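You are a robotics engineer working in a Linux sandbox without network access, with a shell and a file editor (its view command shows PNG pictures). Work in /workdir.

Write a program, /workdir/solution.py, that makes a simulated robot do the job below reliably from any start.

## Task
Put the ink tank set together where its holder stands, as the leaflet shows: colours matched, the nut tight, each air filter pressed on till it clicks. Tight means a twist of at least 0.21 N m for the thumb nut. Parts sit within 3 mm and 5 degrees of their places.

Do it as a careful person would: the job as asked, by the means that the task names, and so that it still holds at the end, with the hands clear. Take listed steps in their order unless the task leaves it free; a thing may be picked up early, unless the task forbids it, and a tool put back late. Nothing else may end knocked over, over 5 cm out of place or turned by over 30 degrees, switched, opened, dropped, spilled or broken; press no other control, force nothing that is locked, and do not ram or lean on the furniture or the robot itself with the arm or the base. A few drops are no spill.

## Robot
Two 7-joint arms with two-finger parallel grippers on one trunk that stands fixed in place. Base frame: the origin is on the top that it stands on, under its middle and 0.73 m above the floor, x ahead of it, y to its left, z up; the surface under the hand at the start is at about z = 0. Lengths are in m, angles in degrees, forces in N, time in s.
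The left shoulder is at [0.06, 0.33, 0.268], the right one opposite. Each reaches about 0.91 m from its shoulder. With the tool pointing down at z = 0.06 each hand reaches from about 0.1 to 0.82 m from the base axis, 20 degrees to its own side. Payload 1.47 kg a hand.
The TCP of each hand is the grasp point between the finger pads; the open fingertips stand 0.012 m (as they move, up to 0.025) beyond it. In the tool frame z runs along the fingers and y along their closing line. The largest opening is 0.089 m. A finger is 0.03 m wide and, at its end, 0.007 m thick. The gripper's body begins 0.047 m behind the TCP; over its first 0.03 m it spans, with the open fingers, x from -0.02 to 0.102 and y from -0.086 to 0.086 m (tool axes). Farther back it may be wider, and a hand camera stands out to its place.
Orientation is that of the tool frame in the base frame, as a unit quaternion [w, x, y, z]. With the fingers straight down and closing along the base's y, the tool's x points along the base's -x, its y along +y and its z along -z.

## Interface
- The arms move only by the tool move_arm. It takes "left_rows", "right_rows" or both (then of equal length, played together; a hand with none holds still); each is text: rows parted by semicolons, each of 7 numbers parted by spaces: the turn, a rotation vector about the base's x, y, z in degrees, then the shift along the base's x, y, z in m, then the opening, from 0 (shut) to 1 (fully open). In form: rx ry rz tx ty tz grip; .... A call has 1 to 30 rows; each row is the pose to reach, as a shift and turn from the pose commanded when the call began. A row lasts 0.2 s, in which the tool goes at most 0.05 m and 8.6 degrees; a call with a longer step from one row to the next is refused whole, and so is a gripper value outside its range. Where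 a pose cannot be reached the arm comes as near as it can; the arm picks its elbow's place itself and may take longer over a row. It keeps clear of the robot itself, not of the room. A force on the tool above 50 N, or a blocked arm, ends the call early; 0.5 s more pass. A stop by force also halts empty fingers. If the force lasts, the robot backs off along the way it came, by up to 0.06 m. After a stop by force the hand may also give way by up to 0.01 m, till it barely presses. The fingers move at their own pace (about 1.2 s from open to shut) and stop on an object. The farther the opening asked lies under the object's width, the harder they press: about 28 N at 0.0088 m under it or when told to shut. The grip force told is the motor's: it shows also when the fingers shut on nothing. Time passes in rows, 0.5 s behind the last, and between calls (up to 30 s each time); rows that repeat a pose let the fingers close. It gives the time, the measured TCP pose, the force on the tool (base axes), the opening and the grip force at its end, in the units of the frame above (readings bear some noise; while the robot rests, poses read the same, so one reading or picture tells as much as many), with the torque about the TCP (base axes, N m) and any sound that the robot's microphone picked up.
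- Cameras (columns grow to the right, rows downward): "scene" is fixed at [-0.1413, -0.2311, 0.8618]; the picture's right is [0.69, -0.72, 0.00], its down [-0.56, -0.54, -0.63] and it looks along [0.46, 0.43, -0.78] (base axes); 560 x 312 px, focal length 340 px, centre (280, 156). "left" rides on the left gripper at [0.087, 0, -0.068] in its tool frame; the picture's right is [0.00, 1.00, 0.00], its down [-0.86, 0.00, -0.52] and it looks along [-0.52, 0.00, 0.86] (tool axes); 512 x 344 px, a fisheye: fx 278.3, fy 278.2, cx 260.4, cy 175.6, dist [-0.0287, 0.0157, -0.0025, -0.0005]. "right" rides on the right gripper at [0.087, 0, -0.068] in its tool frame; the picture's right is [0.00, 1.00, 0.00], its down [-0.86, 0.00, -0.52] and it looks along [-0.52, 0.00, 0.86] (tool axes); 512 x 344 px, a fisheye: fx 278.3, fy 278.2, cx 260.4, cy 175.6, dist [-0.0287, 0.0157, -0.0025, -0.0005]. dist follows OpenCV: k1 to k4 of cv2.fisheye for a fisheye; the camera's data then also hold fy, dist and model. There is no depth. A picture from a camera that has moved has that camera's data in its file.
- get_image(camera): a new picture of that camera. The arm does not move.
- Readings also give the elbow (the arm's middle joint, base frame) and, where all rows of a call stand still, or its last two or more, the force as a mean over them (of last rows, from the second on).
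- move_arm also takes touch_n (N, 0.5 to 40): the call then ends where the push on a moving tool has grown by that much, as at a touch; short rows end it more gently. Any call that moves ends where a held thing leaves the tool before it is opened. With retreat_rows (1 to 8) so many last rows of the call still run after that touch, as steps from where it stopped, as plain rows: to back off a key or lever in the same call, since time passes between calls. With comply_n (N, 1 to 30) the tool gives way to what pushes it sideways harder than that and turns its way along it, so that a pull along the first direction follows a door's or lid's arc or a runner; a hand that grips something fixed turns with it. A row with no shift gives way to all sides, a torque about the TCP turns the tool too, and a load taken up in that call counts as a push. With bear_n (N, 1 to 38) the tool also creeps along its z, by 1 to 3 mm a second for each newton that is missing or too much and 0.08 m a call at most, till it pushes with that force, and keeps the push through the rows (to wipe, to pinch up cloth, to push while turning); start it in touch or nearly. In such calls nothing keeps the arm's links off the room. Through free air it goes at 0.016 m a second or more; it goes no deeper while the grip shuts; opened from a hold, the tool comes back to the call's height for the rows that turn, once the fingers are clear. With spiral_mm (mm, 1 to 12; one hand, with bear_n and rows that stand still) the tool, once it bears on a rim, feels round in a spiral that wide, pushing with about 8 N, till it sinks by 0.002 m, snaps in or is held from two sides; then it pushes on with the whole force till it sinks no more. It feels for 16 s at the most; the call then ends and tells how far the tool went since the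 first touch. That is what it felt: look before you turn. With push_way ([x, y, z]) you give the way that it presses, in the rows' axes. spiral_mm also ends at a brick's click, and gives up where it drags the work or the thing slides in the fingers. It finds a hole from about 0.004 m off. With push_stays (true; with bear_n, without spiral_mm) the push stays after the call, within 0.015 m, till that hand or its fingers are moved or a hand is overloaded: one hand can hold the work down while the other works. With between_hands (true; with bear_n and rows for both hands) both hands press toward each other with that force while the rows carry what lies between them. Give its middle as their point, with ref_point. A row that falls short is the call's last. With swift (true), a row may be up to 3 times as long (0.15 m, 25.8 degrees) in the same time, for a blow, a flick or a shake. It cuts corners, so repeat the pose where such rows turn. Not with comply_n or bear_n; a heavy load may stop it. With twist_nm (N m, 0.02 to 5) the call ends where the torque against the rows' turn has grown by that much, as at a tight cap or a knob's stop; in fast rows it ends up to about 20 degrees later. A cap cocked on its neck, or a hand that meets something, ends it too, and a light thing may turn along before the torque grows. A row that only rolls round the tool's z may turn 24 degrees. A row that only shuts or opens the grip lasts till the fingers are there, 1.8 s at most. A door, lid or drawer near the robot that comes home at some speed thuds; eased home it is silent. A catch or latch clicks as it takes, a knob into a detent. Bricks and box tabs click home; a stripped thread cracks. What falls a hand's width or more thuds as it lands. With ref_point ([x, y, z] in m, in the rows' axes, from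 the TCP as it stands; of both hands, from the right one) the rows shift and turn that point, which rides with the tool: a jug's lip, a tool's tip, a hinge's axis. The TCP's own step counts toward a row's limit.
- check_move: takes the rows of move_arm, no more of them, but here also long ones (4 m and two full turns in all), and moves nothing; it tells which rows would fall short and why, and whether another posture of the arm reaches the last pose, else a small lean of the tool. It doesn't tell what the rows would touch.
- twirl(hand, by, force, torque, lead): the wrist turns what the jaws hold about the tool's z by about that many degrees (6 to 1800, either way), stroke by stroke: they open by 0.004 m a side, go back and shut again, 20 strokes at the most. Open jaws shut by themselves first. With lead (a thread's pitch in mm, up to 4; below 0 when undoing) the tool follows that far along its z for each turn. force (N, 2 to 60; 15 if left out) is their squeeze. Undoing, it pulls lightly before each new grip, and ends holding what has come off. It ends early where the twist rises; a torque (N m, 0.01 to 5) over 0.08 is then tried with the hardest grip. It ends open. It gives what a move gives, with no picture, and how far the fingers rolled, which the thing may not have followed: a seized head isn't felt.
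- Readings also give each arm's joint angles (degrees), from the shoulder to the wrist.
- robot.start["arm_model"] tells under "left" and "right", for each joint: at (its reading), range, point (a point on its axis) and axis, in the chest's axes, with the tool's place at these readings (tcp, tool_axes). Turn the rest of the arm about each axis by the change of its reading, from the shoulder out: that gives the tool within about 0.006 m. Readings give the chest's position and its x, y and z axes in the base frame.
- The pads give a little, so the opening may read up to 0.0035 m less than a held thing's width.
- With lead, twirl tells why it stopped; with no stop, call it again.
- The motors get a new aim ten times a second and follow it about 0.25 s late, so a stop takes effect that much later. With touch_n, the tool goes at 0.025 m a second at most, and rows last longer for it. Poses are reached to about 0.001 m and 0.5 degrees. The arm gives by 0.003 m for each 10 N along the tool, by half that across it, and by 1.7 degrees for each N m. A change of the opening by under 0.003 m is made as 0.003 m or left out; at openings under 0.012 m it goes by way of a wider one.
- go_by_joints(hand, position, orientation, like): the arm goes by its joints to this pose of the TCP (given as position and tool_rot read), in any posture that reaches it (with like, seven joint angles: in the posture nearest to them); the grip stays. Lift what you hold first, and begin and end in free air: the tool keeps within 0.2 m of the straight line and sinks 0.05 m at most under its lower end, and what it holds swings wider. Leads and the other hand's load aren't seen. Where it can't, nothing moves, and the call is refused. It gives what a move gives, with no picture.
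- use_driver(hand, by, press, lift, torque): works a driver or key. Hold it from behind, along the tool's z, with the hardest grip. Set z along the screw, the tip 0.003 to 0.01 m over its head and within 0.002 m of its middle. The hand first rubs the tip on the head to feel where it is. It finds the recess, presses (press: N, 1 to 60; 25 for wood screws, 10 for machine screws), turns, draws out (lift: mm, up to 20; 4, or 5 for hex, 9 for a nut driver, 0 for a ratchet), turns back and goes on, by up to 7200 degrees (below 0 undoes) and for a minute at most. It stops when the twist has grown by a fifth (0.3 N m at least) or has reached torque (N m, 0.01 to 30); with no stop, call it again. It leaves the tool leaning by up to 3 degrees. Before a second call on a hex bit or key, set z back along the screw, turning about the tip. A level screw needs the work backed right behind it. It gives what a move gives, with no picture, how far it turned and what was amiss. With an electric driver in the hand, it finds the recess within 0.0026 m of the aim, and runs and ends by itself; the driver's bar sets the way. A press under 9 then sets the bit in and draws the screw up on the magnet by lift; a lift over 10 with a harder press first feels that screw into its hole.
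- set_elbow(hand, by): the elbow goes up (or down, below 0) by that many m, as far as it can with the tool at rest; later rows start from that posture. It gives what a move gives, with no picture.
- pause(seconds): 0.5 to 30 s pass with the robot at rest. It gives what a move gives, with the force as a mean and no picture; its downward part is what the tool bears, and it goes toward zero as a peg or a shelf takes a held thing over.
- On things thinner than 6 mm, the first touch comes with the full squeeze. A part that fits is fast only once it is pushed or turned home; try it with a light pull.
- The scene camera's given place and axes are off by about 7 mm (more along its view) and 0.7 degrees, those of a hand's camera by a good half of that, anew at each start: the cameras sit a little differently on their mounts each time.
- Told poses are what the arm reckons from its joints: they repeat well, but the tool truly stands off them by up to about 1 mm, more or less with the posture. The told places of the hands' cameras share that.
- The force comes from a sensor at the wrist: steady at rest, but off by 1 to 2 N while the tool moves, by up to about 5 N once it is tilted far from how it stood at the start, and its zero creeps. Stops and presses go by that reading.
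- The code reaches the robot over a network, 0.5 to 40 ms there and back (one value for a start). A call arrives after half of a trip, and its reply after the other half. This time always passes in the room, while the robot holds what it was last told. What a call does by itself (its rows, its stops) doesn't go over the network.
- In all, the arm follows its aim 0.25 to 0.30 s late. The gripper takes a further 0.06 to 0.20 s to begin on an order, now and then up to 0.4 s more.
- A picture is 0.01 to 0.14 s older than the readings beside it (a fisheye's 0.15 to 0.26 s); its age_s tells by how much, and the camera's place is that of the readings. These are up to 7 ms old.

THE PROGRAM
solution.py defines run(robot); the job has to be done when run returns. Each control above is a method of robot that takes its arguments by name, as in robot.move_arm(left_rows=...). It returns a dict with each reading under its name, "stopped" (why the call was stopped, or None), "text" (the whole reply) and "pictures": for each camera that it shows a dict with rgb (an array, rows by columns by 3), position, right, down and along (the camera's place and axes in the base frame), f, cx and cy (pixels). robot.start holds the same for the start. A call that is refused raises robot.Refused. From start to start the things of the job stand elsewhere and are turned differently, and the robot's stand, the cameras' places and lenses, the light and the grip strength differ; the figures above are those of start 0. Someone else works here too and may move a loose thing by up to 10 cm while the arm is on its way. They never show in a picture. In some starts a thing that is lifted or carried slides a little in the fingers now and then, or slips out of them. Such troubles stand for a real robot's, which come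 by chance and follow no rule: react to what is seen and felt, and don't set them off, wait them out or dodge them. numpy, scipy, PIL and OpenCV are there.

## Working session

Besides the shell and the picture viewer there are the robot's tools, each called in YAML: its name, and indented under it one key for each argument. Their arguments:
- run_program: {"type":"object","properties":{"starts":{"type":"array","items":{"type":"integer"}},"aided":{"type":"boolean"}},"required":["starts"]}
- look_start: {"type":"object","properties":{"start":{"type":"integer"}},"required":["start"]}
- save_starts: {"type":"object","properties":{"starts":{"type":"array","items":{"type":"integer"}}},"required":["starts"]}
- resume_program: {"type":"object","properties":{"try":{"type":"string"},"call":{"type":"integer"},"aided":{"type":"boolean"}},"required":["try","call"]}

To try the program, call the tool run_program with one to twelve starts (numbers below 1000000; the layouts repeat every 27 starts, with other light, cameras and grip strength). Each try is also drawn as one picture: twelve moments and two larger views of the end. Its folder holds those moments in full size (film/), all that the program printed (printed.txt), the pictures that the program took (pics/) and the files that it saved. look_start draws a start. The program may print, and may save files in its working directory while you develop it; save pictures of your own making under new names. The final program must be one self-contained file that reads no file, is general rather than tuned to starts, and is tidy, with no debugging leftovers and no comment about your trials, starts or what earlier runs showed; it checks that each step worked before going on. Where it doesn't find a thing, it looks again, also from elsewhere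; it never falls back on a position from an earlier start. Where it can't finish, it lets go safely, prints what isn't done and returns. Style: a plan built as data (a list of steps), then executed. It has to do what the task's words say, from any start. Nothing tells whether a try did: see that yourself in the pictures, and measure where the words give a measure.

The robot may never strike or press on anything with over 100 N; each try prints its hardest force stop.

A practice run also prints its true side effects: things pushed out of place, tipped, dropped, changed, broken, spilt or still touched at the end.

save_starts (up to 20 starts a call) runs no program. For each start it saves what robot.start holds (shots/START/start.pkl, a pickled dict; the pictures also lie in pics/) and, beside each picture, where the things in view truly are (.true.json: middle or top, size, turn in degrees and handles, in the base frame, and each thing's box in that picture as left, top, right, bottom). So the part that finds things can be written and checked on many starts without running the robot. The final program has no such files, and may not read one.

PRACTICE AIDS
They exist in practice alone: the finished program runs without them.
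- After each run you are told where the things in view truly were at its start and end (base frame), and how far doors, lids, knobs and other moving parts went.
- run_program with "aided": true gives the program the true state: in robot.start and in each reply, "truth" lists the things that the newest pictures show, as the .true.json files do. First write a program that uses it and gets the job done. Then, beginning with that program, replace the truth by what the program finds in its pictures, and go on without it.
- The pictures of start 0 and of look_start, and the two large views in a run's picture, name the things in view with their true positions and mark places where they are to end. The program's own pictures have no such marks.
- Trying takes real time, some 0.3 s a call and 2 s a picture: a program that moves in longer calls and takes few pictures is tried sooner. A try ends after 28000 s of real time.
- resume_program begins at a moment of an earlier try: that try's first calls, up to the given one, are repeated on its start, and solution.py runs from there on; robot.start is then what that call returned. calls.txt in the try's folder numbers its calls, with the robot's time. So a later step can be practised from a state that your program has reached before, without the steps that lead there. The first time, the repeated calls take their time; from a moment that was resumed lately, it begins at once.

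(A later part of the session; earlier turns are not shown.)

```bash
cd /workdir/dev; cat p0_head.py p1_kin.py p2_shapes.py p3_parts.py
```

```text
import math
from dataclasses import dataclass, field

import cv2
import numpy as np
from scipy.spatial.transform import Rotation

# ---------------------------------------------------------------- poses

X, Y, Z = np.eye(3)


def unit(v):
    v = np.asarray(v, float)
    return v / (np.linalg.norm(v, axis=-1, keepdims=True) + 1e-12)


def turn(axis, degrees):
    return Rotation.from_rotvec(unit(axis) * math.radians(degrees)).as_matrix()


def pose(rot=np.eye(3), at=(0, 0, 0)):
    out = np.eye(4)
    out[:3, :3], out[:3, 3] = rot, at
    return out


def shift(x=0.0, y=0.0, z=0.0):
    return pose(at=(x, y, z))


def inv(t):
    return np.linalg.inv(t)


def apply(t, points):
    return np.asarray(points, float) @ t[:3, :3].T + t[:3, 3]


def nudge(v):
    """The pose of a shift (m) followed by a rotation vector (rad)."""
    return pose(Rotation.from_rotvec(v[3:]).as_matrix(), v[:3])


def gap(a, b):
    """Distance (m) and angle (degrees) between two poses."""
    angle = Rotation.from_matrix(a[:3, :3].T @ b[:3, :3]).magnitude()
    return np.linalg.norm(a[:3, 3] - b[:3, 3]), math.degrees(angle)


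def blend(a, b, share):
    spin = Rotation.from_matrix(b[:3, :3] @ a[:3, :3].T).as_rotvec()
    rot = Rotation.from_rotvec(spin * share).as_matrix() @ a[:3, :3]
    return pose(rot, a[:3, 3] + share * (b[:3, 3] - a[:3, 3]))


def mean_pose(poses):
    poses = np.array(poses)
    return pose(Rotation.from_matrix(poses[:, :3, :3]).mean().as_matrix(), poses[:, :3, 3].mean(0))


def heading(v):
    return math.degrees(math.atan2(v[1], v[0]))


def tilt_of(t):
    return math.degrees(math.acos(np.clip(t[2, 2], -1, 1)))


def tool_down(at, side, lean=0.0):
    """Fingers down, the camera on the side with that heading; lean swings the tips toward that side."""
    return pose(turn(Z, side) @ turn(Y, -lean) @ np.diag([1.0, -1.0, -1.0]), at)


# ---------------------------------------------------------------- kinematics

class Chain:
    """One arm's joints. The upper arm's roll is held fixed, which keeps the elbow up."""

    FREE = [0, 1, 3, 4, 5, 6]

    def __init__(self, start, hand):
        model = start["arm_model"][hand]
        chest = pose(np.array(start["chest axes"]).T, start["chest position"])
        self.at = np.array(model["at"])
        self.low, self.high = np.array(model["range"]).T
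        self.points = apply(chest, model["point"])
        self.axes = unit(np.array(model["axis"]) @ chest[:3, :3].T)
        rot = Rotation.from_matrix(np.array(model["tool_axes"]).T).as_matrix()
        self.tool = chest @ pose(rot, model["tcp"])
        self.shoulder = self.points[0]
        self.cross = np.array([np.cross(np.eye(3), a) for a in self.axes])

    def forward(self, q):
        """For rows of joint angles: tool poses, and points and directions of the joints' axes."""
        angle = np.radians(np.atleast_2d(q) - self.at)
        rot = np.tile(np.eye(3), (len(angle), 1, 1))
        off = np.zeros((len(angle), 3))
        points, axes = [], []
        for j, k in enumerate(self.cross):
            point = rot @ self.points[j] + off
            points.append(point)
            axes.append(rot @ self.axes[j])
            a = angle[:, j, None, None]
            rot = rot @ (np.eye(3) + np.sin(a) * k + (1 - np.cos(a)) * (k @ k))
            off = point - rot @ self.points[j]
        tool = np.tile(np.eye(4), (len(angle), 1, 1))
        tool[:, :3, :3] = rot @ self.tool[:3, :3]
        tool[:, :3, 3] = rot @ self.tool[:3, 3] + off
        return tool, np.stack(points, 1), np.stack(axes, 1)

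    def guess(self, targets):
        wrist = targets[:, :3, 3] - 0.25 * targets[:, :3, 2] - self.shoulder
        q = np.tile([0.0, -10.0, 0.0, 115.0, 0.0, 75.0, 0.0], (len(targets), 1))
        q[:, 0] = np.degrees(np.arctan2(wrist[:, 1], wrist[:, 0])) * np.sign(self.axes[0, 2])
        tool, _, axes = self.forward(q)
        have, want = tool[:, :3, 1], targets[:, :3, 1]
        q[:, 6] = np.degrees(np.arctan2((np.cross(have, want) * axes[:, 6]).sum(1), (have * want).sum(1)))
        return q

    def inverse(self, targets, seed=None, margin=6.0):
        """Joint angles for tool poses, and whether each is reached inside the joints' ranges."""
        targets = np.reshape(targets, (-1, 4, 4))
        q = self.guess(targets) if seed is None else np.array(np.broadcast_to(seed, (len(targets), 7)))
        error = np.zeros(len(q))
        busy = np.arange(len(q))
        for _ in range(40):
            tool, points, axes = self.forward(q[busy])
            spin = Rotation.from_matrix(targets[busy, :3, :3] @ tool[:, :3, :3].transpose(0, 2, 1)).as_rotvec()
            miss = np.hstack([targets[busy, :3, 3] - tool[:, :3, 3], 0.3 * spin])
            error[busy] = np.linalg.norm(miss, axis=1)
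            jac = np.concatenate([np.cross(axes, tool[:, None, :3, 3] - points), 0.3 * axes], 2)[:, self.FREE]
            normal = jac @ jac.transpose(0, 2, 1) + (1e-5 + 0.1 * error[busy, None, None] ** 2) * np.eye(6)
            step = np.degrees(np.linalg.solve(normal, jac @ miss[..., None])[..., 0])
            step /= np.maximum(1, np.abs(step).max(1, keepdims=True) / 25)
            q[np.ix_(busy, self.FREE)] += step
            busy = busy[error[busy] > 1e-5]
            if not len(busy):
                break
        if seed is None:
            q[:, 6] = (q[:, 6] + 180) % 360 - 180
        inside = ((q > self.low + margin) & (q < self.high - margin)).all(1)
        return q, inside & (error < 2e-4)


# ---------------------------------------------------------------- shapes

NONE, CYAN, MAGENTA, YELLOW, BLACK, WHITE, HOLLOW, METAL, PATCH, BOARD, HIDDEN = range(11)
INKS = {"cyan": CYAN, "magenta": MAGENTA, "yellow": YELLOW, "black": BLACK}
FILM = 1e-4


@dataclass
class Solid:
    """A box, or a cylinder along z, between two corners."""
    low: np.ndarray
    high: np.ndarray
    paint: int
    round: bool = False

    def __post_init__(self):
        self.low, self.high = np.array(self.low, float), np.array(self.high, float)
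        self.middle, self.half = (self.low + self.high) / 2, (self.high - self.low) / 2

    def enter(self, origin, way):
        """How far each ray goes till it enters (inf where it misses); coordinates come first."""
        near, far = 0.0, np.inf
        for k in [2] if self.round else range(3):
            a, b = (self.low[k] - origin[k]) / way[k], (self.high[k] - origin[k]) / way[k]
            near, far = np.maximum(near, np.minimum(a, b)), np.minimum(far, np.maximum(a, b))
        if self.round:
            x, y = origin[0] - self.middle[0], origin[1] - self.middle[1]
            a, b = way[0] ** 2 + way[1] ** 2, x * way[0] + y * way[1]
            root = np.sqrt(np.maximum(b * b - a * (x * x + y * y - self.half[0] ** 2), 0))
            near, far = np.maximum(near, (-b - root) / a), np.minimum(far, (root - b) / a)
        return np.where(near < far, near, np.inf)

    def distance(self, points):
        d = np.abs(points - self.middle)
        if self.round:
            d = np.stack([np.hypot(d[..., 0], d[..., 1]) - self.half[0], d[..., 2] - self.half[2]], -1)
        else:
            d = d - self.half
        return np.linalg.norm(np.maximum(d, 0), axis=-1) + np.minimum(d.max(-1), 0)

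    def edges(self, eye, spacing):
        """Points and tangents along the edges, and along a cylinder's outline as seen from eye."""
        def spread(length, least=2):
            n = max(least, int(length / spacing + 0.37))
            return (2 * np.arange(n) + 1) / n - 1

        def ends(k):
            return (-1, 1) if self.half[k] > 2 * FILM else (0,)

        points, tangents = [], []

        def line(at, k):
            if self.half[k] > 2 * FILM:
                along = spread(2 * self.half[k])[:, None] * np.eye(3)[k]
                points.append(at + along * max(self.half[k] - 0.001, self.half[k] / 2))
                tangents.append(np.tile(np.eye(3)[k], (len(along), 1)))

        if self.round:
            radius = self.half[0]
            a = np.pi * spread(2 * np.pi * radius, 12)
            ring = np.stack([np.cos(a), np.sin(a), 0 * a], 1)
            for end in ends(2):
                points.append(self.middle + radius * ring + end * self.half[2] * Z)
                tangents.append(np.cross(Z, ring))
            dx, dy = (eye - self.middle)[:2]
            swing = math.acos(min(1.0, radius / max(math.hypot(dx, dy), 1e-6)))
            for a in math.atan2(dy, dx) + np.array([-swing, swing]):
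                line(self.middle + radius * np.array([math.cos(a), math.sin(a), 0]), 2)
        else:
            for k, i, j in ((0, 1, 2), (1, 2, 0), (2, 0, 1)):
                for u in ends(i):
                    for v in ends(j):
                        line(self.middle + self.half * (u * np.eye(3)[i] + v * np.eye(3)[j]), k)
        return np.vstack(points), np.vstack(tangents)


def box(xs, ys, zs, paint):
    low, high = np.sort([xs, ys, zs], axis=1).T
    return Solid(low, high, paint)


def rod(x, y, diameter, zs, paint):
    r = diameter / 2
    return Solid((x - r, y - r, zs[0]), (x + r, y + r, zs[1]), paint, True)


def around(middle, width):
    return middle - width / 2, middle + width / 2


class Shape:
    """Painted solids in a thing's own frame; those as thin as a film are marks on the others."""

    def __init__(self, solids, spacing=0.003):
        self.solids, self.spacing = solids, spacing
        self.bulk = [s for s in solids if s.half.min() > 2 * FILM]
        self.low = np.min([s.low for s in solids], 0)
        self.high = np.max([s.high for s in solids], 0)
        self.middle = (self.low + self.high) / 2
        self.radius = np.linalg.norm(self.high - self.low) / 2

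    def cast(self, origin, way):
        """The paint that each ray meets first, and how far away."""
        origin, way = np.moveaxis(origin, -1, 0), np.moveaxis(way, -1, 0)
        way = np.where(np.abs(way) < 1e-7, np.float32(1e-7), way)
        depth = np.full(way.shape[1:], np.inf, way.dtype)
        paint = np.zeros(way.shape[1:], int)
        for solid in self.solids:
            far = solid.enter(origin, way)
            paint[far < depth] = solid.paint
            depth = np.minimum(depth, far)
        return paint, depth

    def distance(self, points):
        return np.min([s.distance(points) for s in self.bulk], 0)

    def edges(self, eye):
        points, tangents = zip(*(s.edges(eye, self.spacing) for s in self.solids))
        return np.vstack(points), np.vstack(tangents)


def finger_reach(opening):
    """How far the fingertips stand beyond the TCP: the linkage swings them out as it shuts."""
    return math.sqrt(0.055 ** 2 - (opening / 2 - 0.009) ** 2) - 0.030


def finger_shape(opening):
    tip, half = finger_reach(opening), opening / 2
    solids = []
    for s in (-1, 1):
        solids.append(box((-0.0175, 0.0175), (s * (half - 0.001), s * (half + 0.012)), (tip - 0.05, tip + 0.002), HIDDEN))
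        solids.append(box((-0.02, 0.02), (s * half, s * (half + 0.045)), (tip - 0.1, tip - 0.032), HIDDEN))
    return Shape(solids + [box((-0.03, 0.03), (-0.06, 0.06), (-0.12, -0.045), HIDDEN)])


# ---------------------------------------------------------------- the set's parts

BOARD_TOP = 0.009
POCKETS = (0.078, 0.036, -0.036, -0.078)  # along the holder, from its stud
POCKET_FLOOR, HOLDER_TOP, STUD_TOP = 0.008, 0.036, 0.1105
SPIGOT = 0.010  # ahead of a tank's middle
LID_TOP, COLLAR_TOP, NIPPLE_TOP = 0.080, 0.091, 0.100
BAR_THICK = 0.010


def holder_shape(inks=(PATCH,) * 4):
    """Its origin is under the stud; x points from the coloured patches to the back."""
    solids = [box((-0.023, 0.043), around(0, 0.2062), (POCKET_FLOOR, HOLDER_TOP), WHITE),
              box((-0.0416, 0.046), around(0, 0.212), (0, POCKET_FLOOR), METAL),
              rod(0, 0, 0.007, (HOLDER_TOP, STUD_TOP), HIDDEN)]
    for y in POCKETS:
        solids.append(box(around(SPIGOT, 0.0513), around(y, 0.0353), around(HOLDER_TOP, FILM), HOLLOW))
    for y, ink in zip(POCKETS, inks):
        solids.append(box(around(-0.033, 0.0117), around(y, 0.0277), around(POCKET_FLOOR, FILM), ink))
        solids.append(box(around(-0.023, FILM), around(y, 0.0279), (0.0143, 0.0299), ink))
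    return Shape(solids, 0.005)


def tank_shape(ink):
    xs, ys = around(0, 0.0493), around(0, 0.0332)
    return Shape([box(xs, ys, (0, 0.0648), ink), box(xs, ys, (0.0648, LID_TOP), WHITE),
                  rod(-SPIGOT, 0, 0.014, (LID_TOP, COLLAR_TOP), WHITE),
                  rod(-SPIGOT, 0, 0.007, (COLLAR_TOP, NIPPLE_TOP), WHITE),
                  box((0.0042, 0.0199), around(0, 0.0237), around(LID_TOP, FILM), ink),
                  box(around(xs[0], FILM), around(0, 0.0265), (0.0297, 0.0620), WHITE)])


def bar_shape():
    """Its polished sides mirror what is round it, so only the top face is painted."""
    top = around(BAR_THICK, 2 * FILM)
    return Shape([box(around(0, 0.0279), around(0, 0.1937), (0, BAR_THICK - FILM), NONE),
                  box(around(0, 0.028), around(0, 0.1938), around(BAR_THICK, FILM), METAL),
                  rod(0, 0, 0.0075, top, HOLLOW)] + [rod(0, y, 0.016, top, HOLLOW) for y in POCKETS])


def nut_shape():
    return Shape([rod(0, 0, 0.0298, (0.0145, 0.027), BLACK), rod(0, 0, 0.014, (0, 0.0145), BLACK)], 0.002)


def filter_shape(ink):
    return Shape([rod(0, 0, 0.0206, (0, 0.0166), ink), rod(0, 0, 0.013, (0.0166, 0.0175), WHITE)], 0.002)
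```

```bash
cd /workdir/dev; cat p4_vision.py
```

```text
# ---------------------------------------------------------------- pictures

def ramp(x, zero, one):
    return np.clip((x - zero) / (one - zero), 0, 1)


def sample(image, uv, how=cv2.INTER_LINEAR):
    """The image's values between pixels."""
    flat = np.float32(uv).reshape(-1, 2)
    rows = -(-len(flat) // 1024)
    grid = np.resize(flat, (rows, 1024, 2))
    values = cv2.remap(image, grid[..., 0], grid[..., 1], how, borderMode=cv2.BORDER_REPLICATE)
    return values.reshape(rows * 1024, -1)[:len(flat)].reshape(uv.shape[:-1] + image.shape[2:])


class Lens:
    """A hand camera: its fisheye, how it truly sits against the told place, and its white."""

    def __init__(self, picture):
        self.focal = np.array([picture["f"], picture.get("fy", picture["f"])])
        self.centre = np.array([picture["cx"], picture["cy"]])
        self.size = np.array(picture["rgb"].shape[1::-1])
        self.bend = np.poly1d([*picture["dist"][::-1], 1.0])
        self.error = np.zeros(6)
        self.white = np.percentile(picture["rgb"].reshape(-1, 3), 97, axis=0)
        angles = np.linspace(0, 1.4, 400)
        flat = (np.stack(np.meshgrid(*map(np.arange, self.size)), -1) - self.centre) / self.focal
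        angle = np.interp(np.linalg.norm(flat, axis=-1), angles * self.bend(angles ** 2), angles)[..., None]
        self.rays = np.concatenate([unit(flat) * np.sin(angle), np.cos(angle)], -1)

    def project(self, points):
        angle = np.arctan2(np.linalg.norm(points[..., :2], axis=-1), points[..., 2])
        bent = np.where(angle < 1.4, angle * self.bend(angle ** 2), 9.0)
        return self.centre + self.focal * unit(points[..., :2]) * bent[..., None]

    def shows(self, uv, margin=4):
        return ((uv >= margin) & (uv < self.size - 1 - margin)).all(-1)


def balance(lens, views):
    """Take the camera's white from the brightest of the table in its views."""
    u, v = np.meshgrid(np.arange(0, lens.size[0], 3), np.arange(0, lens.size[1] * 5 // 8, 3))
    pixels = []
    for view in views:
        xy = view.on_level(u, v, 0.0)[..., :2]
        pixels.append(view.raw[v, u][((xy > AREA[0]) & (xy < AREA[1])).all(-1)])
    pixels = np.vstack(pixels).astype(float)
    light = pixels.sum(1)
    usable = pixels.max(1) < 250
    top = pixels[usable & (light >= np.percentile(light[usable], 82))]
    lens.white = np.median(top / top.sum(1, keepdims=True), 0) * np.percentile(light, 92)
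    for view in views:
        view.develop()


def told_camera(picture):
    axes = np.array([picture["right"], picture["down"], picture["along"]]).T
    return pose(Rotation.from_matrix(axes).as_matrix(), picture["position"])


class View:
    """A picture with the poses of its camera and of the hand that took it."""

    def __init__(self, picture, lens, tool, opening):
        self.raw, self.lens, self.tool = picture["rgb"], lens, tool
        self.told = told_camera(picture)
        self.fingers = finger_shape(opening)
        self.develop()

    @property
    def camera(self):
        return self.told @ nudge(self.lens.error)

    def project(self, points):
        return self.lens.project(apply(inv(self.camera), points))

    def rays(self, u, v):
        return self.lens.rays[v, u] @ self.camera[:3, :3].T

    def on_level(self, u, v, height):
        """Where pixels' rays meet a level plane."""
        eye, rays = self.camera[:3, 3], self.rays(u, v)
        return eye + rays * ((height - eye[2]) / np.minimum(rays[..., 2:], -1e-3))

    def develop(self):
        """Per paint: how much each pixel looks like it (like), and a value that rises into it (rise)."""
        self.rgb = cv2.GaussianBlur(np.float32(self.raw / self.lens.white), (0, 0), 0.7)
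        log = np.log(self.rgb + 0.03)
        red, blue = log[..., 0] - log[..., 1], log[..., 2] - log[..., 1]
        light = np.log(self.rgb.max(-1) + 0.03)
        mean = self.rgb.mean(-1)
        like = np.zeros((HIDDEN + 1,) + red.shape, np.float32)
        like[CYAN] = ramp(-red, 0.27, 0.55) * ramp(blue, -0.15, 0.0)
        like[MAGENTA] = ramp(red + blue, 0.2, 0.6) * ramp(red, 0.1, 0.25)
        like[YELLOW] = ramp(-blue - 1.5 * np.maximum(red - 0.1, 0), 0.3, 0.6)
        inked = like.max(0)
        dark = (1 - inked) * ramp(mean, 0.21, 0.14)
        like[BOARD] = ramp(-red, 0.05, 0.10) * (1 - inked - dark)
        plain = 1 - inked - dark - like[BOARD]
        glint = ramp(blue - red, -0.10, -0.02) * ramp(mean, 0.68, 0.5)  # shadows are warmer than black plastic
        like[BLACK] = dark + plain * np.maximum(ramp(mean, 0.42, 0.32), glint)
        like[WHITE] = plain * ramp(mean, 0.28, 0.44) * (1 - 0.5 * glint)
        like[METAL] = plain
        like[HOLLOW] = (1 - inked) * ramp(mean, 0.7, 0.4) * (1 - 0.7 * like[BOARD])
        like[PATCH] = np.maximum(inked, like[BLACK])
        self.like = like
        self.rise = like.copy()
        self.rise[BLACK] = 0.5 * like[BLACK] - light
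        self.rise[WHITE] = 0.7 * (plain + light)
        self.rise[HOLLOW] = -light

    def cast(self, rays, others):
        """The paint that rays from the camera meet on the fingers or the (shape, pose) others, and how far away."""
        eye = self.camera[:3, 3]
        paint, depth = np.zeros(len(rays), int), np.full(len(rays), np.inf)
        for shape, at in [(self.fingers, self.tool), *others]:
            to = apply(at, shape.middle) - eye
            near = np.flatnonzero(to @ to - (rays @ to) ** 2 < shape.radius ** 2)
            met, far = shape.cast(apply(inv(at), eye), rays[near] @ at[:3, :3])
            first = far < depth[near]
            paint[near[first]], depth[near[first]] = met[first], far[first]
        return paint, depth

    def backdrop(self, others, ground=()):
        """For each pixel, the paint that it should show and how far away the others hide what is behind."""
        u, v = np.meshgrid(*(np.arange(0, n, 2) for n in self.lens.size))
        rays = self.rays(u, v).reshape(-1, 3)
        paint, depth = self.cast(rays, others)
        paint[np.isfinite(depth) & (paint == NONE)] = HIDDEN
        for shape, at in ground:
            paint = np.where(paint, paint, shape.cast(apply(inv(at), self.camera[:3, 3]), rays @ at[:3, :3])[0])
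        paint = np.uint8(np.where(paint, paint, WHITE))
        return [a.reshape(u.shape).repeat(2, 0).repeat(2, 1) for a in (paint, np.float32(depth))]

    def borders(self, shape, at, others=()):
        """The thing's visible borders between paints: points and directions across, and the two paints."""
        eye = apply(inv(at), self.camera[:3, 3])
        points, tangents = shape.edges(eye)
        across = unit(np.cross(tangents, points - eye))
        far = np.linalg.norm(points - eye, axis=1)
        steps = np.array([-2.0, -0.3, 0.3, 2.0])[:, None, None] * (far / self.lens.focal[0])[:, None]
        rays = unit(points + steps * across - eye)
        paint, depth = shape.cast(eye, rays)
        cover = self.cast(rays.reshape(-1, 3) @ at[:3, :3].T, others)[1].reshape(depth.shape)
        keep = (paint[0] == paint[1]) & (paint[2] == paint[3]) & (paint[1] != paint[2])
        keep &= (np.abs(depth[1:3].min(0) - far) < 0.004) & (paint != HIDDEN).all(0)
        keep &= (cover > far + 0.002).all(0) & self.lens.shows(self.project(apply(at, points)))
        return points[keep], tangents[keep], across[keep], paint[1][keep], paint[2][keep]

    def match(self, shape, at, reach, others=()):
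        """Look for the thing's borders within reach pixels of where they are expected."""
        points, tangents, across, before, after = self.borders(shape, at, others)
        if len(points) < 4:
            return Match(self, np.zeros((0, 3)), np.zeros((0, 2)), np.zeros((0, 2)), np.zeros(0), 0)
        uv, ahead, aside = (self.project(apply(at, points + 1e-4 * d)) for d in (0, tangents, across))
        along = unit(ahead - uv)
        normal = along[:, ::-1] * [1, -1]
        normal *= np.sign(((aside - uv) * normal).sum(1, keepdims=True))
        offsets = np.arange(-reach - 2, reach + 2.1, 0.5)
        line = uv[:, None] + offsets[:, None] * normal[:, None]
        colour = np.mean([sample(self.rgb, line + d * along[:, None]) for d in (-1, 0, 1)], 0)
        rise = np.zeros(line.shape[:2])
        for paint in set(before) | set(after):
            rise += sample(self.rise[paint], line) * ((after == paint) * 1.0 - (before == paint))[:, None]
        slope = np.linalg.norm(colour[:, 5:-3] - colour[:, 3:-5], axis=-1)
        sure = ramp(rise[:, 8:] - rise[:, :-8], 0.1, 0.6) * ramp(slope, 0.008, 0.04)
        peak = (slope[:, 1:-1] >= slope[:, :-2]) & (slope[:, 1:-1] > slope[:, 2:])
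        merit = peak * (sure * slope ** 0.3)[:, 1:-1] / (1 + (offsets[5:-5] / reach) ** 2)
        best, rows = merit.argmax(1) + 1, np.arange(len(uv))
        left, top, right = (slope[rows, best + d] for d in (-1, 0, 1))
        offset = offsets[4 + best] + 0.25 * (left - right) / np.minimum(left - 2 * top + right, -1e-9)
        weight = sure[rows, best] * (merit.max(1) > 0)
        found = weight > 0.1
        target = uv + offset[:, None] * normal
        return Match(self, points[found], target[found], normal[found], weight[found], len(points))


@dataclass
class Match:
    view: View
    points: np.ndarray
    target: np.ndarray
    normal: np.ndarray
    weight: np.ndarray
    expected: int

    def misses(self, at):
        return ((self.view.project(apply(at, self.points)) - self.target) * self.normal).sum(1)


def solve(misses, start, weight, slack, scale, prior=None):
    """Robust least squares; slack is how far each unknown may be expected to lie from its prior."""
    x = np.array(start, float)
    prior = np.zeros(len(x)) if prior is None else prior
    for _ in range(4):
        r = misses(x)
        jac = np.stack([(misses(x + 1e-6 * e) - r) / 1e-6 for e in np.eye(len(x))], 1)
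        w = weight / (1 + (r / scale) ** 2)
        normal = jac.T @ (w[:, None] * jac) + np.diag(1 / np.square(slack))
        x -= np.linalg.solve(normal, jac.T @ (w * r) + (x - prior) / np.square(slack))
    return x


def refine(shape, at, views, slack, others=(), axes=np.eye(3), reaches=(7, 4, 2.5, 2)):
    """Fit a pose to the borders in the views; also tell what share of the borders is where it should be."""
    pivot = pose(axes, apply(at, shape.middle))
    rest = inv(pivot) @ at
    x = np.zeros(6)
    for reach in reaches:
        matches = [view.match(shape, pivot @ nudge(x) @ rest, reach, others) for view in views]
        weight = np.concatenate([m.weight for m in matches])
        if len(weight) < 8:
            return at, 0.0

        def misses(trial):
            return np.concatenate([m.misses(pivot @ nudge(trial) @ rest) for m in matches])

        x = solve(misses, x, weight, slack, reach / 4)
    return pivot @ nudge(x) @ rest, weight[np.abs(misses(x)) < 1].sum() / sum(m.expected for m in matches)


def calibrate(lens, shape, at, views, others=()):
    """Fit the camera's mounting and the holder's place together to views from all sides."""
    slack = [0.004, 0.004, 0.006, 0.006, 0.006, 0.006, 0.02, 0.02, 0.0003, 0.0005, 0.0005, 0.1]
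    x = np.r_[lens.error, np.zeros(6)]
    for reach in (12, 8, 5, 3, 2):
        matches = [view.match(shape, at @ nudge(x[6:]), reach, others) for view in views]
        weight = np.concatenate([m.weight for m in matches])

        def misses(trial):
            lens.error = trial[:6]
            return np.concatenate([m.misses(at @ nudge(trial[6:])) for m in matches])

        x = solve(misses, x, 0.1 * weight, slack, reach / 4)
    return at @ nudge(x[6:]), weight[np.abs(misses(x)) < 1].sum() / max(1, sum(m.expected for m in matches))
```

```bash
cd /workdir/dev; cat p5_find.py p6_plan.py
```

```text
# ---------------------------------------------------------------- the room, and finding things in it

AREA = np.array([[0.02, -0.32], [0.62, 0.70]])  # the part of the table that is searched
SPOTS = np.stack(np.meshgrid(*[np.linspace(-1, 1, 28)] * 2), -1).reshape(-1, 2)
LEVEL = (0.01, 0.01, 0.002, 0.01, 0.01, 0.2)  # slack of a pose that rests flat, and of one that may lean
LEANING = (0.01, 0.01, 0.01, 0.2, 0.2, 0.2)


def lattice(middle, reach, step):
    n = int(reach / step + 0.5)
    return middle + step * np.stack(np.meshgrid(*[np.arange(-n, n + 1)] * 2), -1).reshape(-1, 2)


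def raised(xy, z):
    return np.concatenate([xy, np.broadcast_to(z, xy.shape[:-1])[..., None]], -1)


def upward(axis):
    """The shortest turn that brings an axis to point up."""
    return turn(np.cross(axis, Z) + 1e-9 * X, math.degrees(math.acos(np.clip(axis @ Z, -1, 1))))


@dataclass(eq=False)
class Thing:
    name: str
    shape: Shape
    paint: int  # what tells it best from the ground
    ups: tuple  # its axes that may point up at rest
    is_round: bool = False
    props: tuple = (0.0,)  # how high over the ground it may rest
    at: np.ndarray = None

    @property
    def middle(self):
        return apply(self.at, self.shape.middle)

    def rests(self):
        """For each way of resting, its turns about the vertical."""
        for up in self.ups:
            yaws = [0] if self.is_round and abs(up[2]) > 0.5 else range(0, 360, 15)
            yield np.array([turn(Z, yaw) @ upward(up) for yaw in yaws])

    def rested(self, rot, xy, level):
        """Its pose when turned so, with its middle over xy and its lowest point on that level."""
        height = np.abs(rot[2]) @ (self.shape.high - self.shape.middle)
        return pose(rot, np.r_[xy, level + height] - rot @ self.shape.middle)


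class Room:
    """What is known to be where. Fixtures are (shape, pose) pairs."""

    def __init__(self, shoulders):
        feet = [rod(x, y, d, (0, z), HIDDEN) for x, y, _ in shoulders for d, z in ((0.13, 0.04), (0.098, 0.17))]
        mast = [rod(0, 0, 0.102, (0, 0.09), HIDDEN), box((-0.12, 0.071), (-0.029, 0.029), (0.085, 0.108), HIDDEN)]
        self.robot = [(Shape(solids), np.eye(4)) for solids in (feet[:2], feet[2:], mast)]
        self.robot.append((Shape([rod(0, 0, 0.045, (0, 0.8), HIDDEN)]), pose(turn(Y, -14), (-0.007, 0, 0.1))))
        self.board = None
        self.fixtures = {}
        self.things = []

    def others(self, *but):
        return self.robot + list(self.fixtures.values()) + [
            (t.shape, t.at) for t in self.things if t.at is not None and t not in but]

    def inside_board(self, xy):
        """How far points lie inside the board's edge."""
        shape, at = self.board
        return (shape.high[:2] - np.abs(apply(inv(at), raised(np.asarray(xy), 0.0))[..., :2])).min(-1)

    def level(self, xy):
        return BOARD_TOP * (self.inside_board(xy) > 0)

    def find_board(self, views):
        """Find the blue board, and keep the room behind it free for the leaflet that leans there."""
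        step = 0.002
        grid = np.stack(np.meshgrid(*[np.arange(a - 0.05, b + 0.05, step) for a, b in AREA.T]), -1)
        points = raised(grid.reshape(-1, 2), BOARD_TOP)
        blue, seen = np.zeros((2, len(points)))
        for view in views:
            uv = view.project(points)
            shown = view.lens.shows(uv) & (sample(view.backdrop(self.robot)[0], uv, cv2.INTER_NEAREST) != HIDDEN)
            weight = shown / np.linalg.norm(points - view.camera[:3, 3], axis=1) ** 3
            blue += weight * sample(view.like[BOARD], uv)
            seen += weight
        mask = np.uint8(blue > 0.5 * seen).reshape(grid.shape[:2])
        mask = cv2.morphologyEx(mask, cv2.MORPH_OPEN, np.ones((9, 9)))
        count, labels, stats, _ = cv2.connectedComponentsWithStats(mask)
        if count < 2:
            return False
        outline = cv2.boxPoints(cv2.minAreaRect(np.float32(grid[labels == 1 + stats[1:, 4].argmax()])))
        sides = sorted([outline[1] - outline[0], outline[2] - outline[1]], key=np.linalg.norm)
        middle = outline.mean(0)
        at = pose(turn(Z, heading(sides[0] * np.sign(sides[0] @ middle))), (*middle, 0))
        half = np.linalg.norm(sides, axis=1) / 2
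        local = apply(inv(at), points)[:, :2]
        edges = np.zeros((2, 2))
        for k, end in np.ndindex(2, 2):
            out = (2 * end - 1) * local[:, k] - half[k]
            strip = (np.abs(out) < 0.02) & (np.abs(local[:, 1 - k]) < half[1 - k] - 0.02) & (seen > 0)
            rings = np.int32((out[strip] + 0.02) / step)
            share = np.bincount(rings, blue[strip] / seen[strip], 20) / np.maximum(np.bincount(rings, None, 20), 1)
            edges[k, end] = (2 * end - 1) * (half[k] - 0.02 + step * ramp(share / share.max(), 0.3, 0.7).sum())
        at = at @ shift(*edges.mean(1))
        xs, ys = edges - edges.mean(1, keepdims=True)
        self.board = Shape([box(xs, ys, (-0.01, BOARD_TOP - FILM), HOLLOW), box(xs, ys, around(BOARD_TOP, FILM), BOARD)]), at
        leaflet = Shape([box((-0.005, 0.03), around(0, 0.56), (-0.01, 0.34), HIDDEN)])
        self.fixtures["leaflet"] = leaflet, at @ pose(turn(Y, 35), (xs[1] + 0.008, 0, 0))
        return True


class Search:
    """Looks for one thing in some views, by laying its painted shape over what the known things leave unexplained."""

    def __init__(self, room, thing, views):
        self.room, self.thing, self.views, self.shape = room, thing, views, thing.shape
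        self.others = room.others(thing)
        self.paints = sorted({s.paint for s in self.shape.solids} - {NONE, HIDDEN})
        self.backdrops = {view: view.backdrop(self.others, [room.board]) for view in views}

    def evidence(self, view, uv, far, paints):
        """At pixels: whether a thing that far away would show, and for each paint how much better it fits."""
        paint, depth = self.backdrops[view]
        u, v = np.moveaxis(np.int32(np.clip(uv + 0.5, 0, view.lens.size - 1)), -1, 0)
        behind = paint[v, u]
        shown = view.lens.shows(uv) & (behind != HIDDEN) & (depth[v, u] > far)
        explained = view.like[behind, v, u]
        return shown, [shown * (view.like[p, v, u] - explained) for p in paints]

    def seeds(self, near, reach, count):
        """The likeliest places within reach of near, or anywhere."""
        size = np.sort(self.shape.high - self.shape.low)
        step = size[1] / 7
        grid = np.stack(np.meshgrid(*[np.arange(a, b, step) for a, b in AREA.T]), -1)
        votes = np.zeros(grid.shape[:2], np.float32)
        points = raised(grid, self.room.level(grid) + self.thing.props[0] + min(0.45 * size[1], 0.025))
        for view in self.views:
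            far = np.linalg.norm(points - view.camera[:3, 3], axis=-1)
            fit, = self.evidence(view, view.project(points), far, [self.thing.paint])[1]
            votes += np.maximum(fit, 0.25 * fit)
        votes = cv2.GaussianBlur(votes, (0, 0), 0.3 * self.shape.radius / step)
        peaks = (votes == cv2.dilate(votes, np.ones((7, 7)))) & (votes > 0.02)
        if near is not None:
            peaks &= np.linalg.norm(grid - near[:2], axis=-1) < reach
        return grid[peaks][np.argsort(-votes[peaks])[:count]]

    def rate(self, rots, middles):
        """For every turn at every place: the evidence for it, and how much of that its telling paint could give."""
        score, most = np.zeros((2, len(rots), len(middles)))
        told = score.copy()
        centre = middles.mean(0)
        for view in self.views:
            eye, spot = view.camera[:3, 3], view.project(centre)
            if not view.lens.shows(spot, -25):
                continue
            way, far = unit(centre - eye), np.linalg.norm(centre - eye)
            across = unit(np.cross(way, view.camera[:3, 1]))
            screen = centre + self.shape.radius * 1.05 * SPOTS @ np.array([across, np.cross(way, across)])
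            uv = view.project(screen) + (view.project(middles) - spot)[:, None]
            shown, fits = self.evidence(view, uv, far, self.paints)
            if shown.any():
                origins = self.shape.middle + (eye - centre) @ rots
                painted = self.shape.cast(np.float32(origins[:, None]), np.float32(unit(screen - eye) @ rots))[0]
                for paint, fit in zip(self.paints, fits):
                    cover = np.float32(painted == paint) / far
                    score += cover @ fit.T
                    if paint == self.thing.paint:
                        told += cover @ fit.T
                        most += cover @ np.float32(shown).T
        return score, told, most

    def best_near(self, rots, middle, reach, step):
        middles = raised(lattice(middle[:2], reach, step), middle[2])
        score = self.rate(rots, middles)[0]
        i, j = np.unravel_index(score.argmax(), score.shape)
        return score[i, j], rots[i], middles[j]

    def judge(self, at):
        """The evidence for a pose, and the share of its telling paint that is there (None where it wouldn't show)."""
        score, told, most = (v.item() for v in self.rate(at[None, :3, :3], apply(at, [self.shape.middle])))
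        return score, (told / most if most > 30 else None)

    def fit(self, at, slack):
        at, share = refine(self.shape, at, self.views, slack, self.others)
        score, quality = self.judge(at)
        return Sighting(at, score * (0.5 + share), quality or 0.0, share)

    def run(self, near=None, reach=0.0):
        """The best sighting of the thing, if it is a convincing one."""
        thing, step = self.thing, np.sort(self.shape.high - self.shape.low)[1] / 7
        rough = []
        for xy in self.seeds(near, reach, 4):
            for rots in thing.rests():
                for prop in thing.props:
                    middle = apply(thing.rested(rots[0], xy, self.room.level(xy) + prop), self.shape.middle)
                    rough.append((*self.best_near(rots, middle, 5 * step, step), prop))
        rough.sort(key=lambda r: -r[0])
        sightings = []
        for score, rot, middle, prop in rough[:4]:
            if score > max(0, 0.7 * rough[0][0]):
                for level in {0.0, BOARD_TOP} if abs(self.room.inside_board(middle[:2])) < 0.02 else {self.room.level(middle[:2])}:
                    start = apply(thing.rested(rot, middle[:2], level + prop), self.shape.middle)
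                    rots = np.array([turn(Z, yaw) @ rot for yaw in (0, -3, 3, -6, 6, -10, 10)])
                    _, fine, spot = self.best_near(rots, start, 1.4 * step, step / 3)
                    sightings.append(self.fit(thing.rested(fine, spot[:2], level + prop), LEVEL))
        if not sightings:
            return None
        best = max(sightings, key=lambda s: s.merit)
        if best.share < 0.6 and len(self.views) > 1 and not thing.is_round:
            pivot = shift(*apply(best.at, self.shape.middle))
            for axis in X, -X, Y, -Y:
                leaning = self.fit(pivot @ pose(turn(axis, 12)) @ inv(pivot) @ best.at, LEANING)
                if leaning.merit > 1.05 * best.merit:
                    best = leaning
        return best


@dataclass
class Sighting:
    at: np.ndarray
    merit: float
    quality: float  # the share of its telling paint that is there
    share: float  # the share of its borders that is there


# ---------------------------------------------------------------- the robot's body, and where it has room

GAP = 0.006  # between each pad and a part before the grip shuts
CRUISE = 0.15  # the hand and its load travel above everything on the table
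FAR = 0.05  # clearances beyond this all count the same
CAMERA = np.array([0.087, 0.0, -0.068])
LINK_RADII = np.array([0.062, 0.062, 0.058, 0.058, 0.058, 0.07, 0.056, 0.05, 0.05, 0.05, 0.052])
UPPER, LOWER = slice(0, 4), slice(8, None)  # the links at the shoulder, and those that may swing against them


def hand_balls(opening):
    """The gripper and its camera, as rows of x, y, z and radius in the tool frame."""
    tip, half = finger_reach(opening), opening / 2
    balls = [(*CAMERA, 0.022), (0.062, 0, -0.094, 0.013), (-0.044, 0, -0.093, 0.021), (-0.044, 0, -0.11, 0.021),
             (0, 0, -0.068, 0.024), (0, 0, -0.14, 0.046), (0, 0, -0.175, 0.042), (0, 0, -0.21, 0.042), (0, 0, -0.25, 0.048)]
    for s in (-1, 1):
        balls += [(x, s * (half + y), tip - up, 0) for x in (-0.015, -0.005, 0.005, 0.015)
                  for up, thick in ((0, 0.007), (0.01, 0.013), (0.022, 0.013), (0.036, 0.014)) for y in (0, thick)]
        balls += [(0, s * (half + 0.012), tip - 0.052, 0.013), (0, s * (0.036 + 0.85 * half), tip - 0.076, 0.014),
                  (0, s * 0.032, -0.07, 0.026), (0, s * 0.02, -0.105, 0.036),
                  (0.021, s * 0.048, -0.047, 0), (-0.021, s * 0.048, -0.047, 0)]
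    return np.array(balls)


def shape_balls(shape, at):
    """Points on a shape's edges, as balls of no size."""
    points = np.vstack([s.edges(s.middle + Z, 0.015)[0] for s in shape.bulk])
    return raised(apply(at, points), 0.0)


def link_centres(points, axes):
    shoulder, upper, elbow, wrist = (points[:, j] for j in (1, 2, 3, 4))
    return np.stack([shoulder - 0.045 * axes[:, 1], shoulder + 0.045 * axes[:, 1],
                     *(shoulder + s * (upper - shoulder) for s in (0.25, 0.5, 0.75)), elbow,
                     *(elbow + s * (wrist - elbow) for s in (0.2, 0.4, 0.6, 0.8, 1.0))], 1)


def carried(tools, balls):
    """The balls' centres for each tool pose."""
    return balls[:, :3] @ tools[:, :3, :3].transpose(0, 2, 1) + tools[:, None, :3, 3]


def clearance(centres, radii, obstacles):
    """For each row of balls, its least distance from the (shape, pose) obstacles."""
    least = np.full(centres.shape[:2], FAR)
    low, high = centres.min((0, 1), initial=9.0), centres.max((0, 1), initial=-9.0)
    for shape, at in obstacles:
        middle, reach = apply(at, shape.middle), shape.radius + FAR + radii
        if np.linalg.norm(middle - np.clip(middle, low, high)) < reach.max():
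            near = np.square(centres - middle).sum(-1) < reach ** 2
            distance = shape.distance(apply(inv(at), centres[near])) - np.broadcast_to(radii, near.shape)[near]
            least[near] = np.minimum(least[near], distance)
    return least.min(1)


def spacing(centres, radii, others, other_radii):
    """For each row, the least distance between two sets of balls."""
    between = np.linalg.norm(centres[:, :, None] - others[:, None], axis=-1)
    return np.minimum((between - radii[:, None] - other_radii).min((1, 2)), FAR)


def way_out(tools):
    """The direction in which a hand comes to a place and leaves it: between its own axis and straight up."""
    way, closing = Z - tools[..., :3, 2], tools[..., :3, 1]
    return unit(way - (way * closing).sum(-1, keepdims=True) * closing)


def backed(tools, distance):
    out = np.array(tools)
    out[..., :3, 3] += distance * way_out(out)
    return out


def look_pose(target, side, slant, distance):
    """The tool pose whose camera sees the target clear of the fingers, at that slant from the vertical."""
    aim = 21.0
    tool = tool_down(target, side, aim - slant)
    return tool @ shift(*-(CAMERA + distance * turn(Y, -aim) @ Z))


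class Body:
    """One arm's reach and bulk."""

    def __init__(self, start, hand, room):
        self.chain, self.room = Chain(start, hand), room
        x, y, _ = self.chain.shoulder
        side = 80.0 if hand == "left" else -60.0
        self.parking = tool_down(np.array([x, y, 0.3]) + 0.35 * turn(Z, side) @ X, side)
        self.neighbour = np.zeros((0, 4))  # the other arm's balls
        self.refused = []  # tool poses that turned out not to work

    def balls(self, joints):
        """The whole arm as the other arm has to shun it."""
        tools, points, axes = self.chain.forward(joints)
        hand = hand_balls(0.089)
        hand = hand[hand[:, 3] > 0]
        return np.vstack([np.c_[link_centres(points, axes)[0], LINK_RADII + 0.02],
                          np.c_[carried(tools, hand)[0], hand[:, 3] + 0.02]])

    def room_at(self, joints, hand, obstacles):
        """For rows of joint angles: the clearance from the obstacles, that from the robot, and the lowest point."""
        tools, points, axes = self.chain.forward(joints)
        links = link_centres(points, axes)
        centres = np.concatenate([links[:, 2:], carried(tools, hand)], 1)
        radii = np.r_[LINK_RADII[2:], hand[:, 3]]
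        lower, lower_radii = centres[:, LOWER.start - 2:], radii[LOWER.start - 2:]
        own = np.min([clearance(lower, lower_radii, self.room.robot),
                      spacing(lower, lower_radii, links[:, UPPER], LINK_RADII[UPPER]),
                      spacing(centres, radii, self.neighbour[None, :, :3], self.neighbour[:, 3])], 0)
        return clearance(centres, radii, obstacles), own, (centres[..., 2] - radii).min(1)

    def ease(self, tools, hand, obstacles, lifts=(0.0,)):
        """How easily the arm takes these poses and the ways out of them (-inf where it can't), and its joints."""
        merit, joints = np.full(len(tools), 9.0), None
        for lift in lifts:
            joints, reached = self.chain.inverse(backed(tools, lift), joints)
            things, own, _ = self.room_at(joints, hand[hand[:, 3] > 0], obstacles)
            play = np.minimum(joints - self.chain.low, self.chain.high - joints).min(1)
            here = 2 * ramp(own, 0, FAR) + ramp(things, 0, 0.02) + 0.7 * ramp(play, 6, 25)
            merit = np.minimum(merit, np.where(reached & (own > 0.003) & (things > 0.002), here, -np.inf))
        for bad in self.refused:
            near = np.linalg.norm(tools[:, :3, 3] - bad[:3, 3], axis=1) < 0.02
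            merit[near & (np.einsum("nij,ij->n", tools[:, :3, :3], bad[:3, :3]) > 2.85)] = -np.inf
        return merit, joints

    def appraise(self, tools, width, load, obstacles):
        """How good these poses are for taking or leaving a part of that width (-inf where they won't do)."""
        merit = np.where(tools[:, 2, 2] < -0.3, 1.5 * -tools[:, 2, 2], -np.inf)
        wide, shut = hand_balls(width + 2 * GAP), hand_balls(width)
        things, ground = np.full((2, len(tools)), FAR)
        for balls, lift in (shut, 0), (wide, 0), (wide, 0.012), (wide, 0.03), (wide, 0.06), (wide, 0.1):
            live = np.flatnonzero(np.isfinite(merit))
            centres = carried(backed(tools[live], lift), balls)
            things[live] = np.minimum(things[live], clearance(centres, balls[:, 3], obstacles + self.room.robot))
            if lift < 0.02:
                ground[live] = np.minimum(ground[live], clearance(centres, balls[:, 3], self.room.ground))
            merit[(things < 0.002) | (ground < 0.0004)] = -np.inf
        merit += 3 * ramp(things, 0, 0.012) + 2 * ramp(ground, 0, 0.003)
        live = np.argsort(-merit)[:min(400, np.isfinite(merit).sum())]
        result = np.full(len(tools), -np.inf)
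        if len(live):
            result[live] = merit[live] + self.ease(tools[live], wide, obstacles, (0.0, 0.08, 0.17))[0]
            for lift in 0.015, 0.04, 0.08:
                centres = load(live) @ np.eye(3) + lift * way_out(tools[live])[:, None]
                result[live[clearance(centres, np.zeros(centres.shape[1]), obstacles + self.room.robot) < -0.002]] = -np.inf
        return result
```

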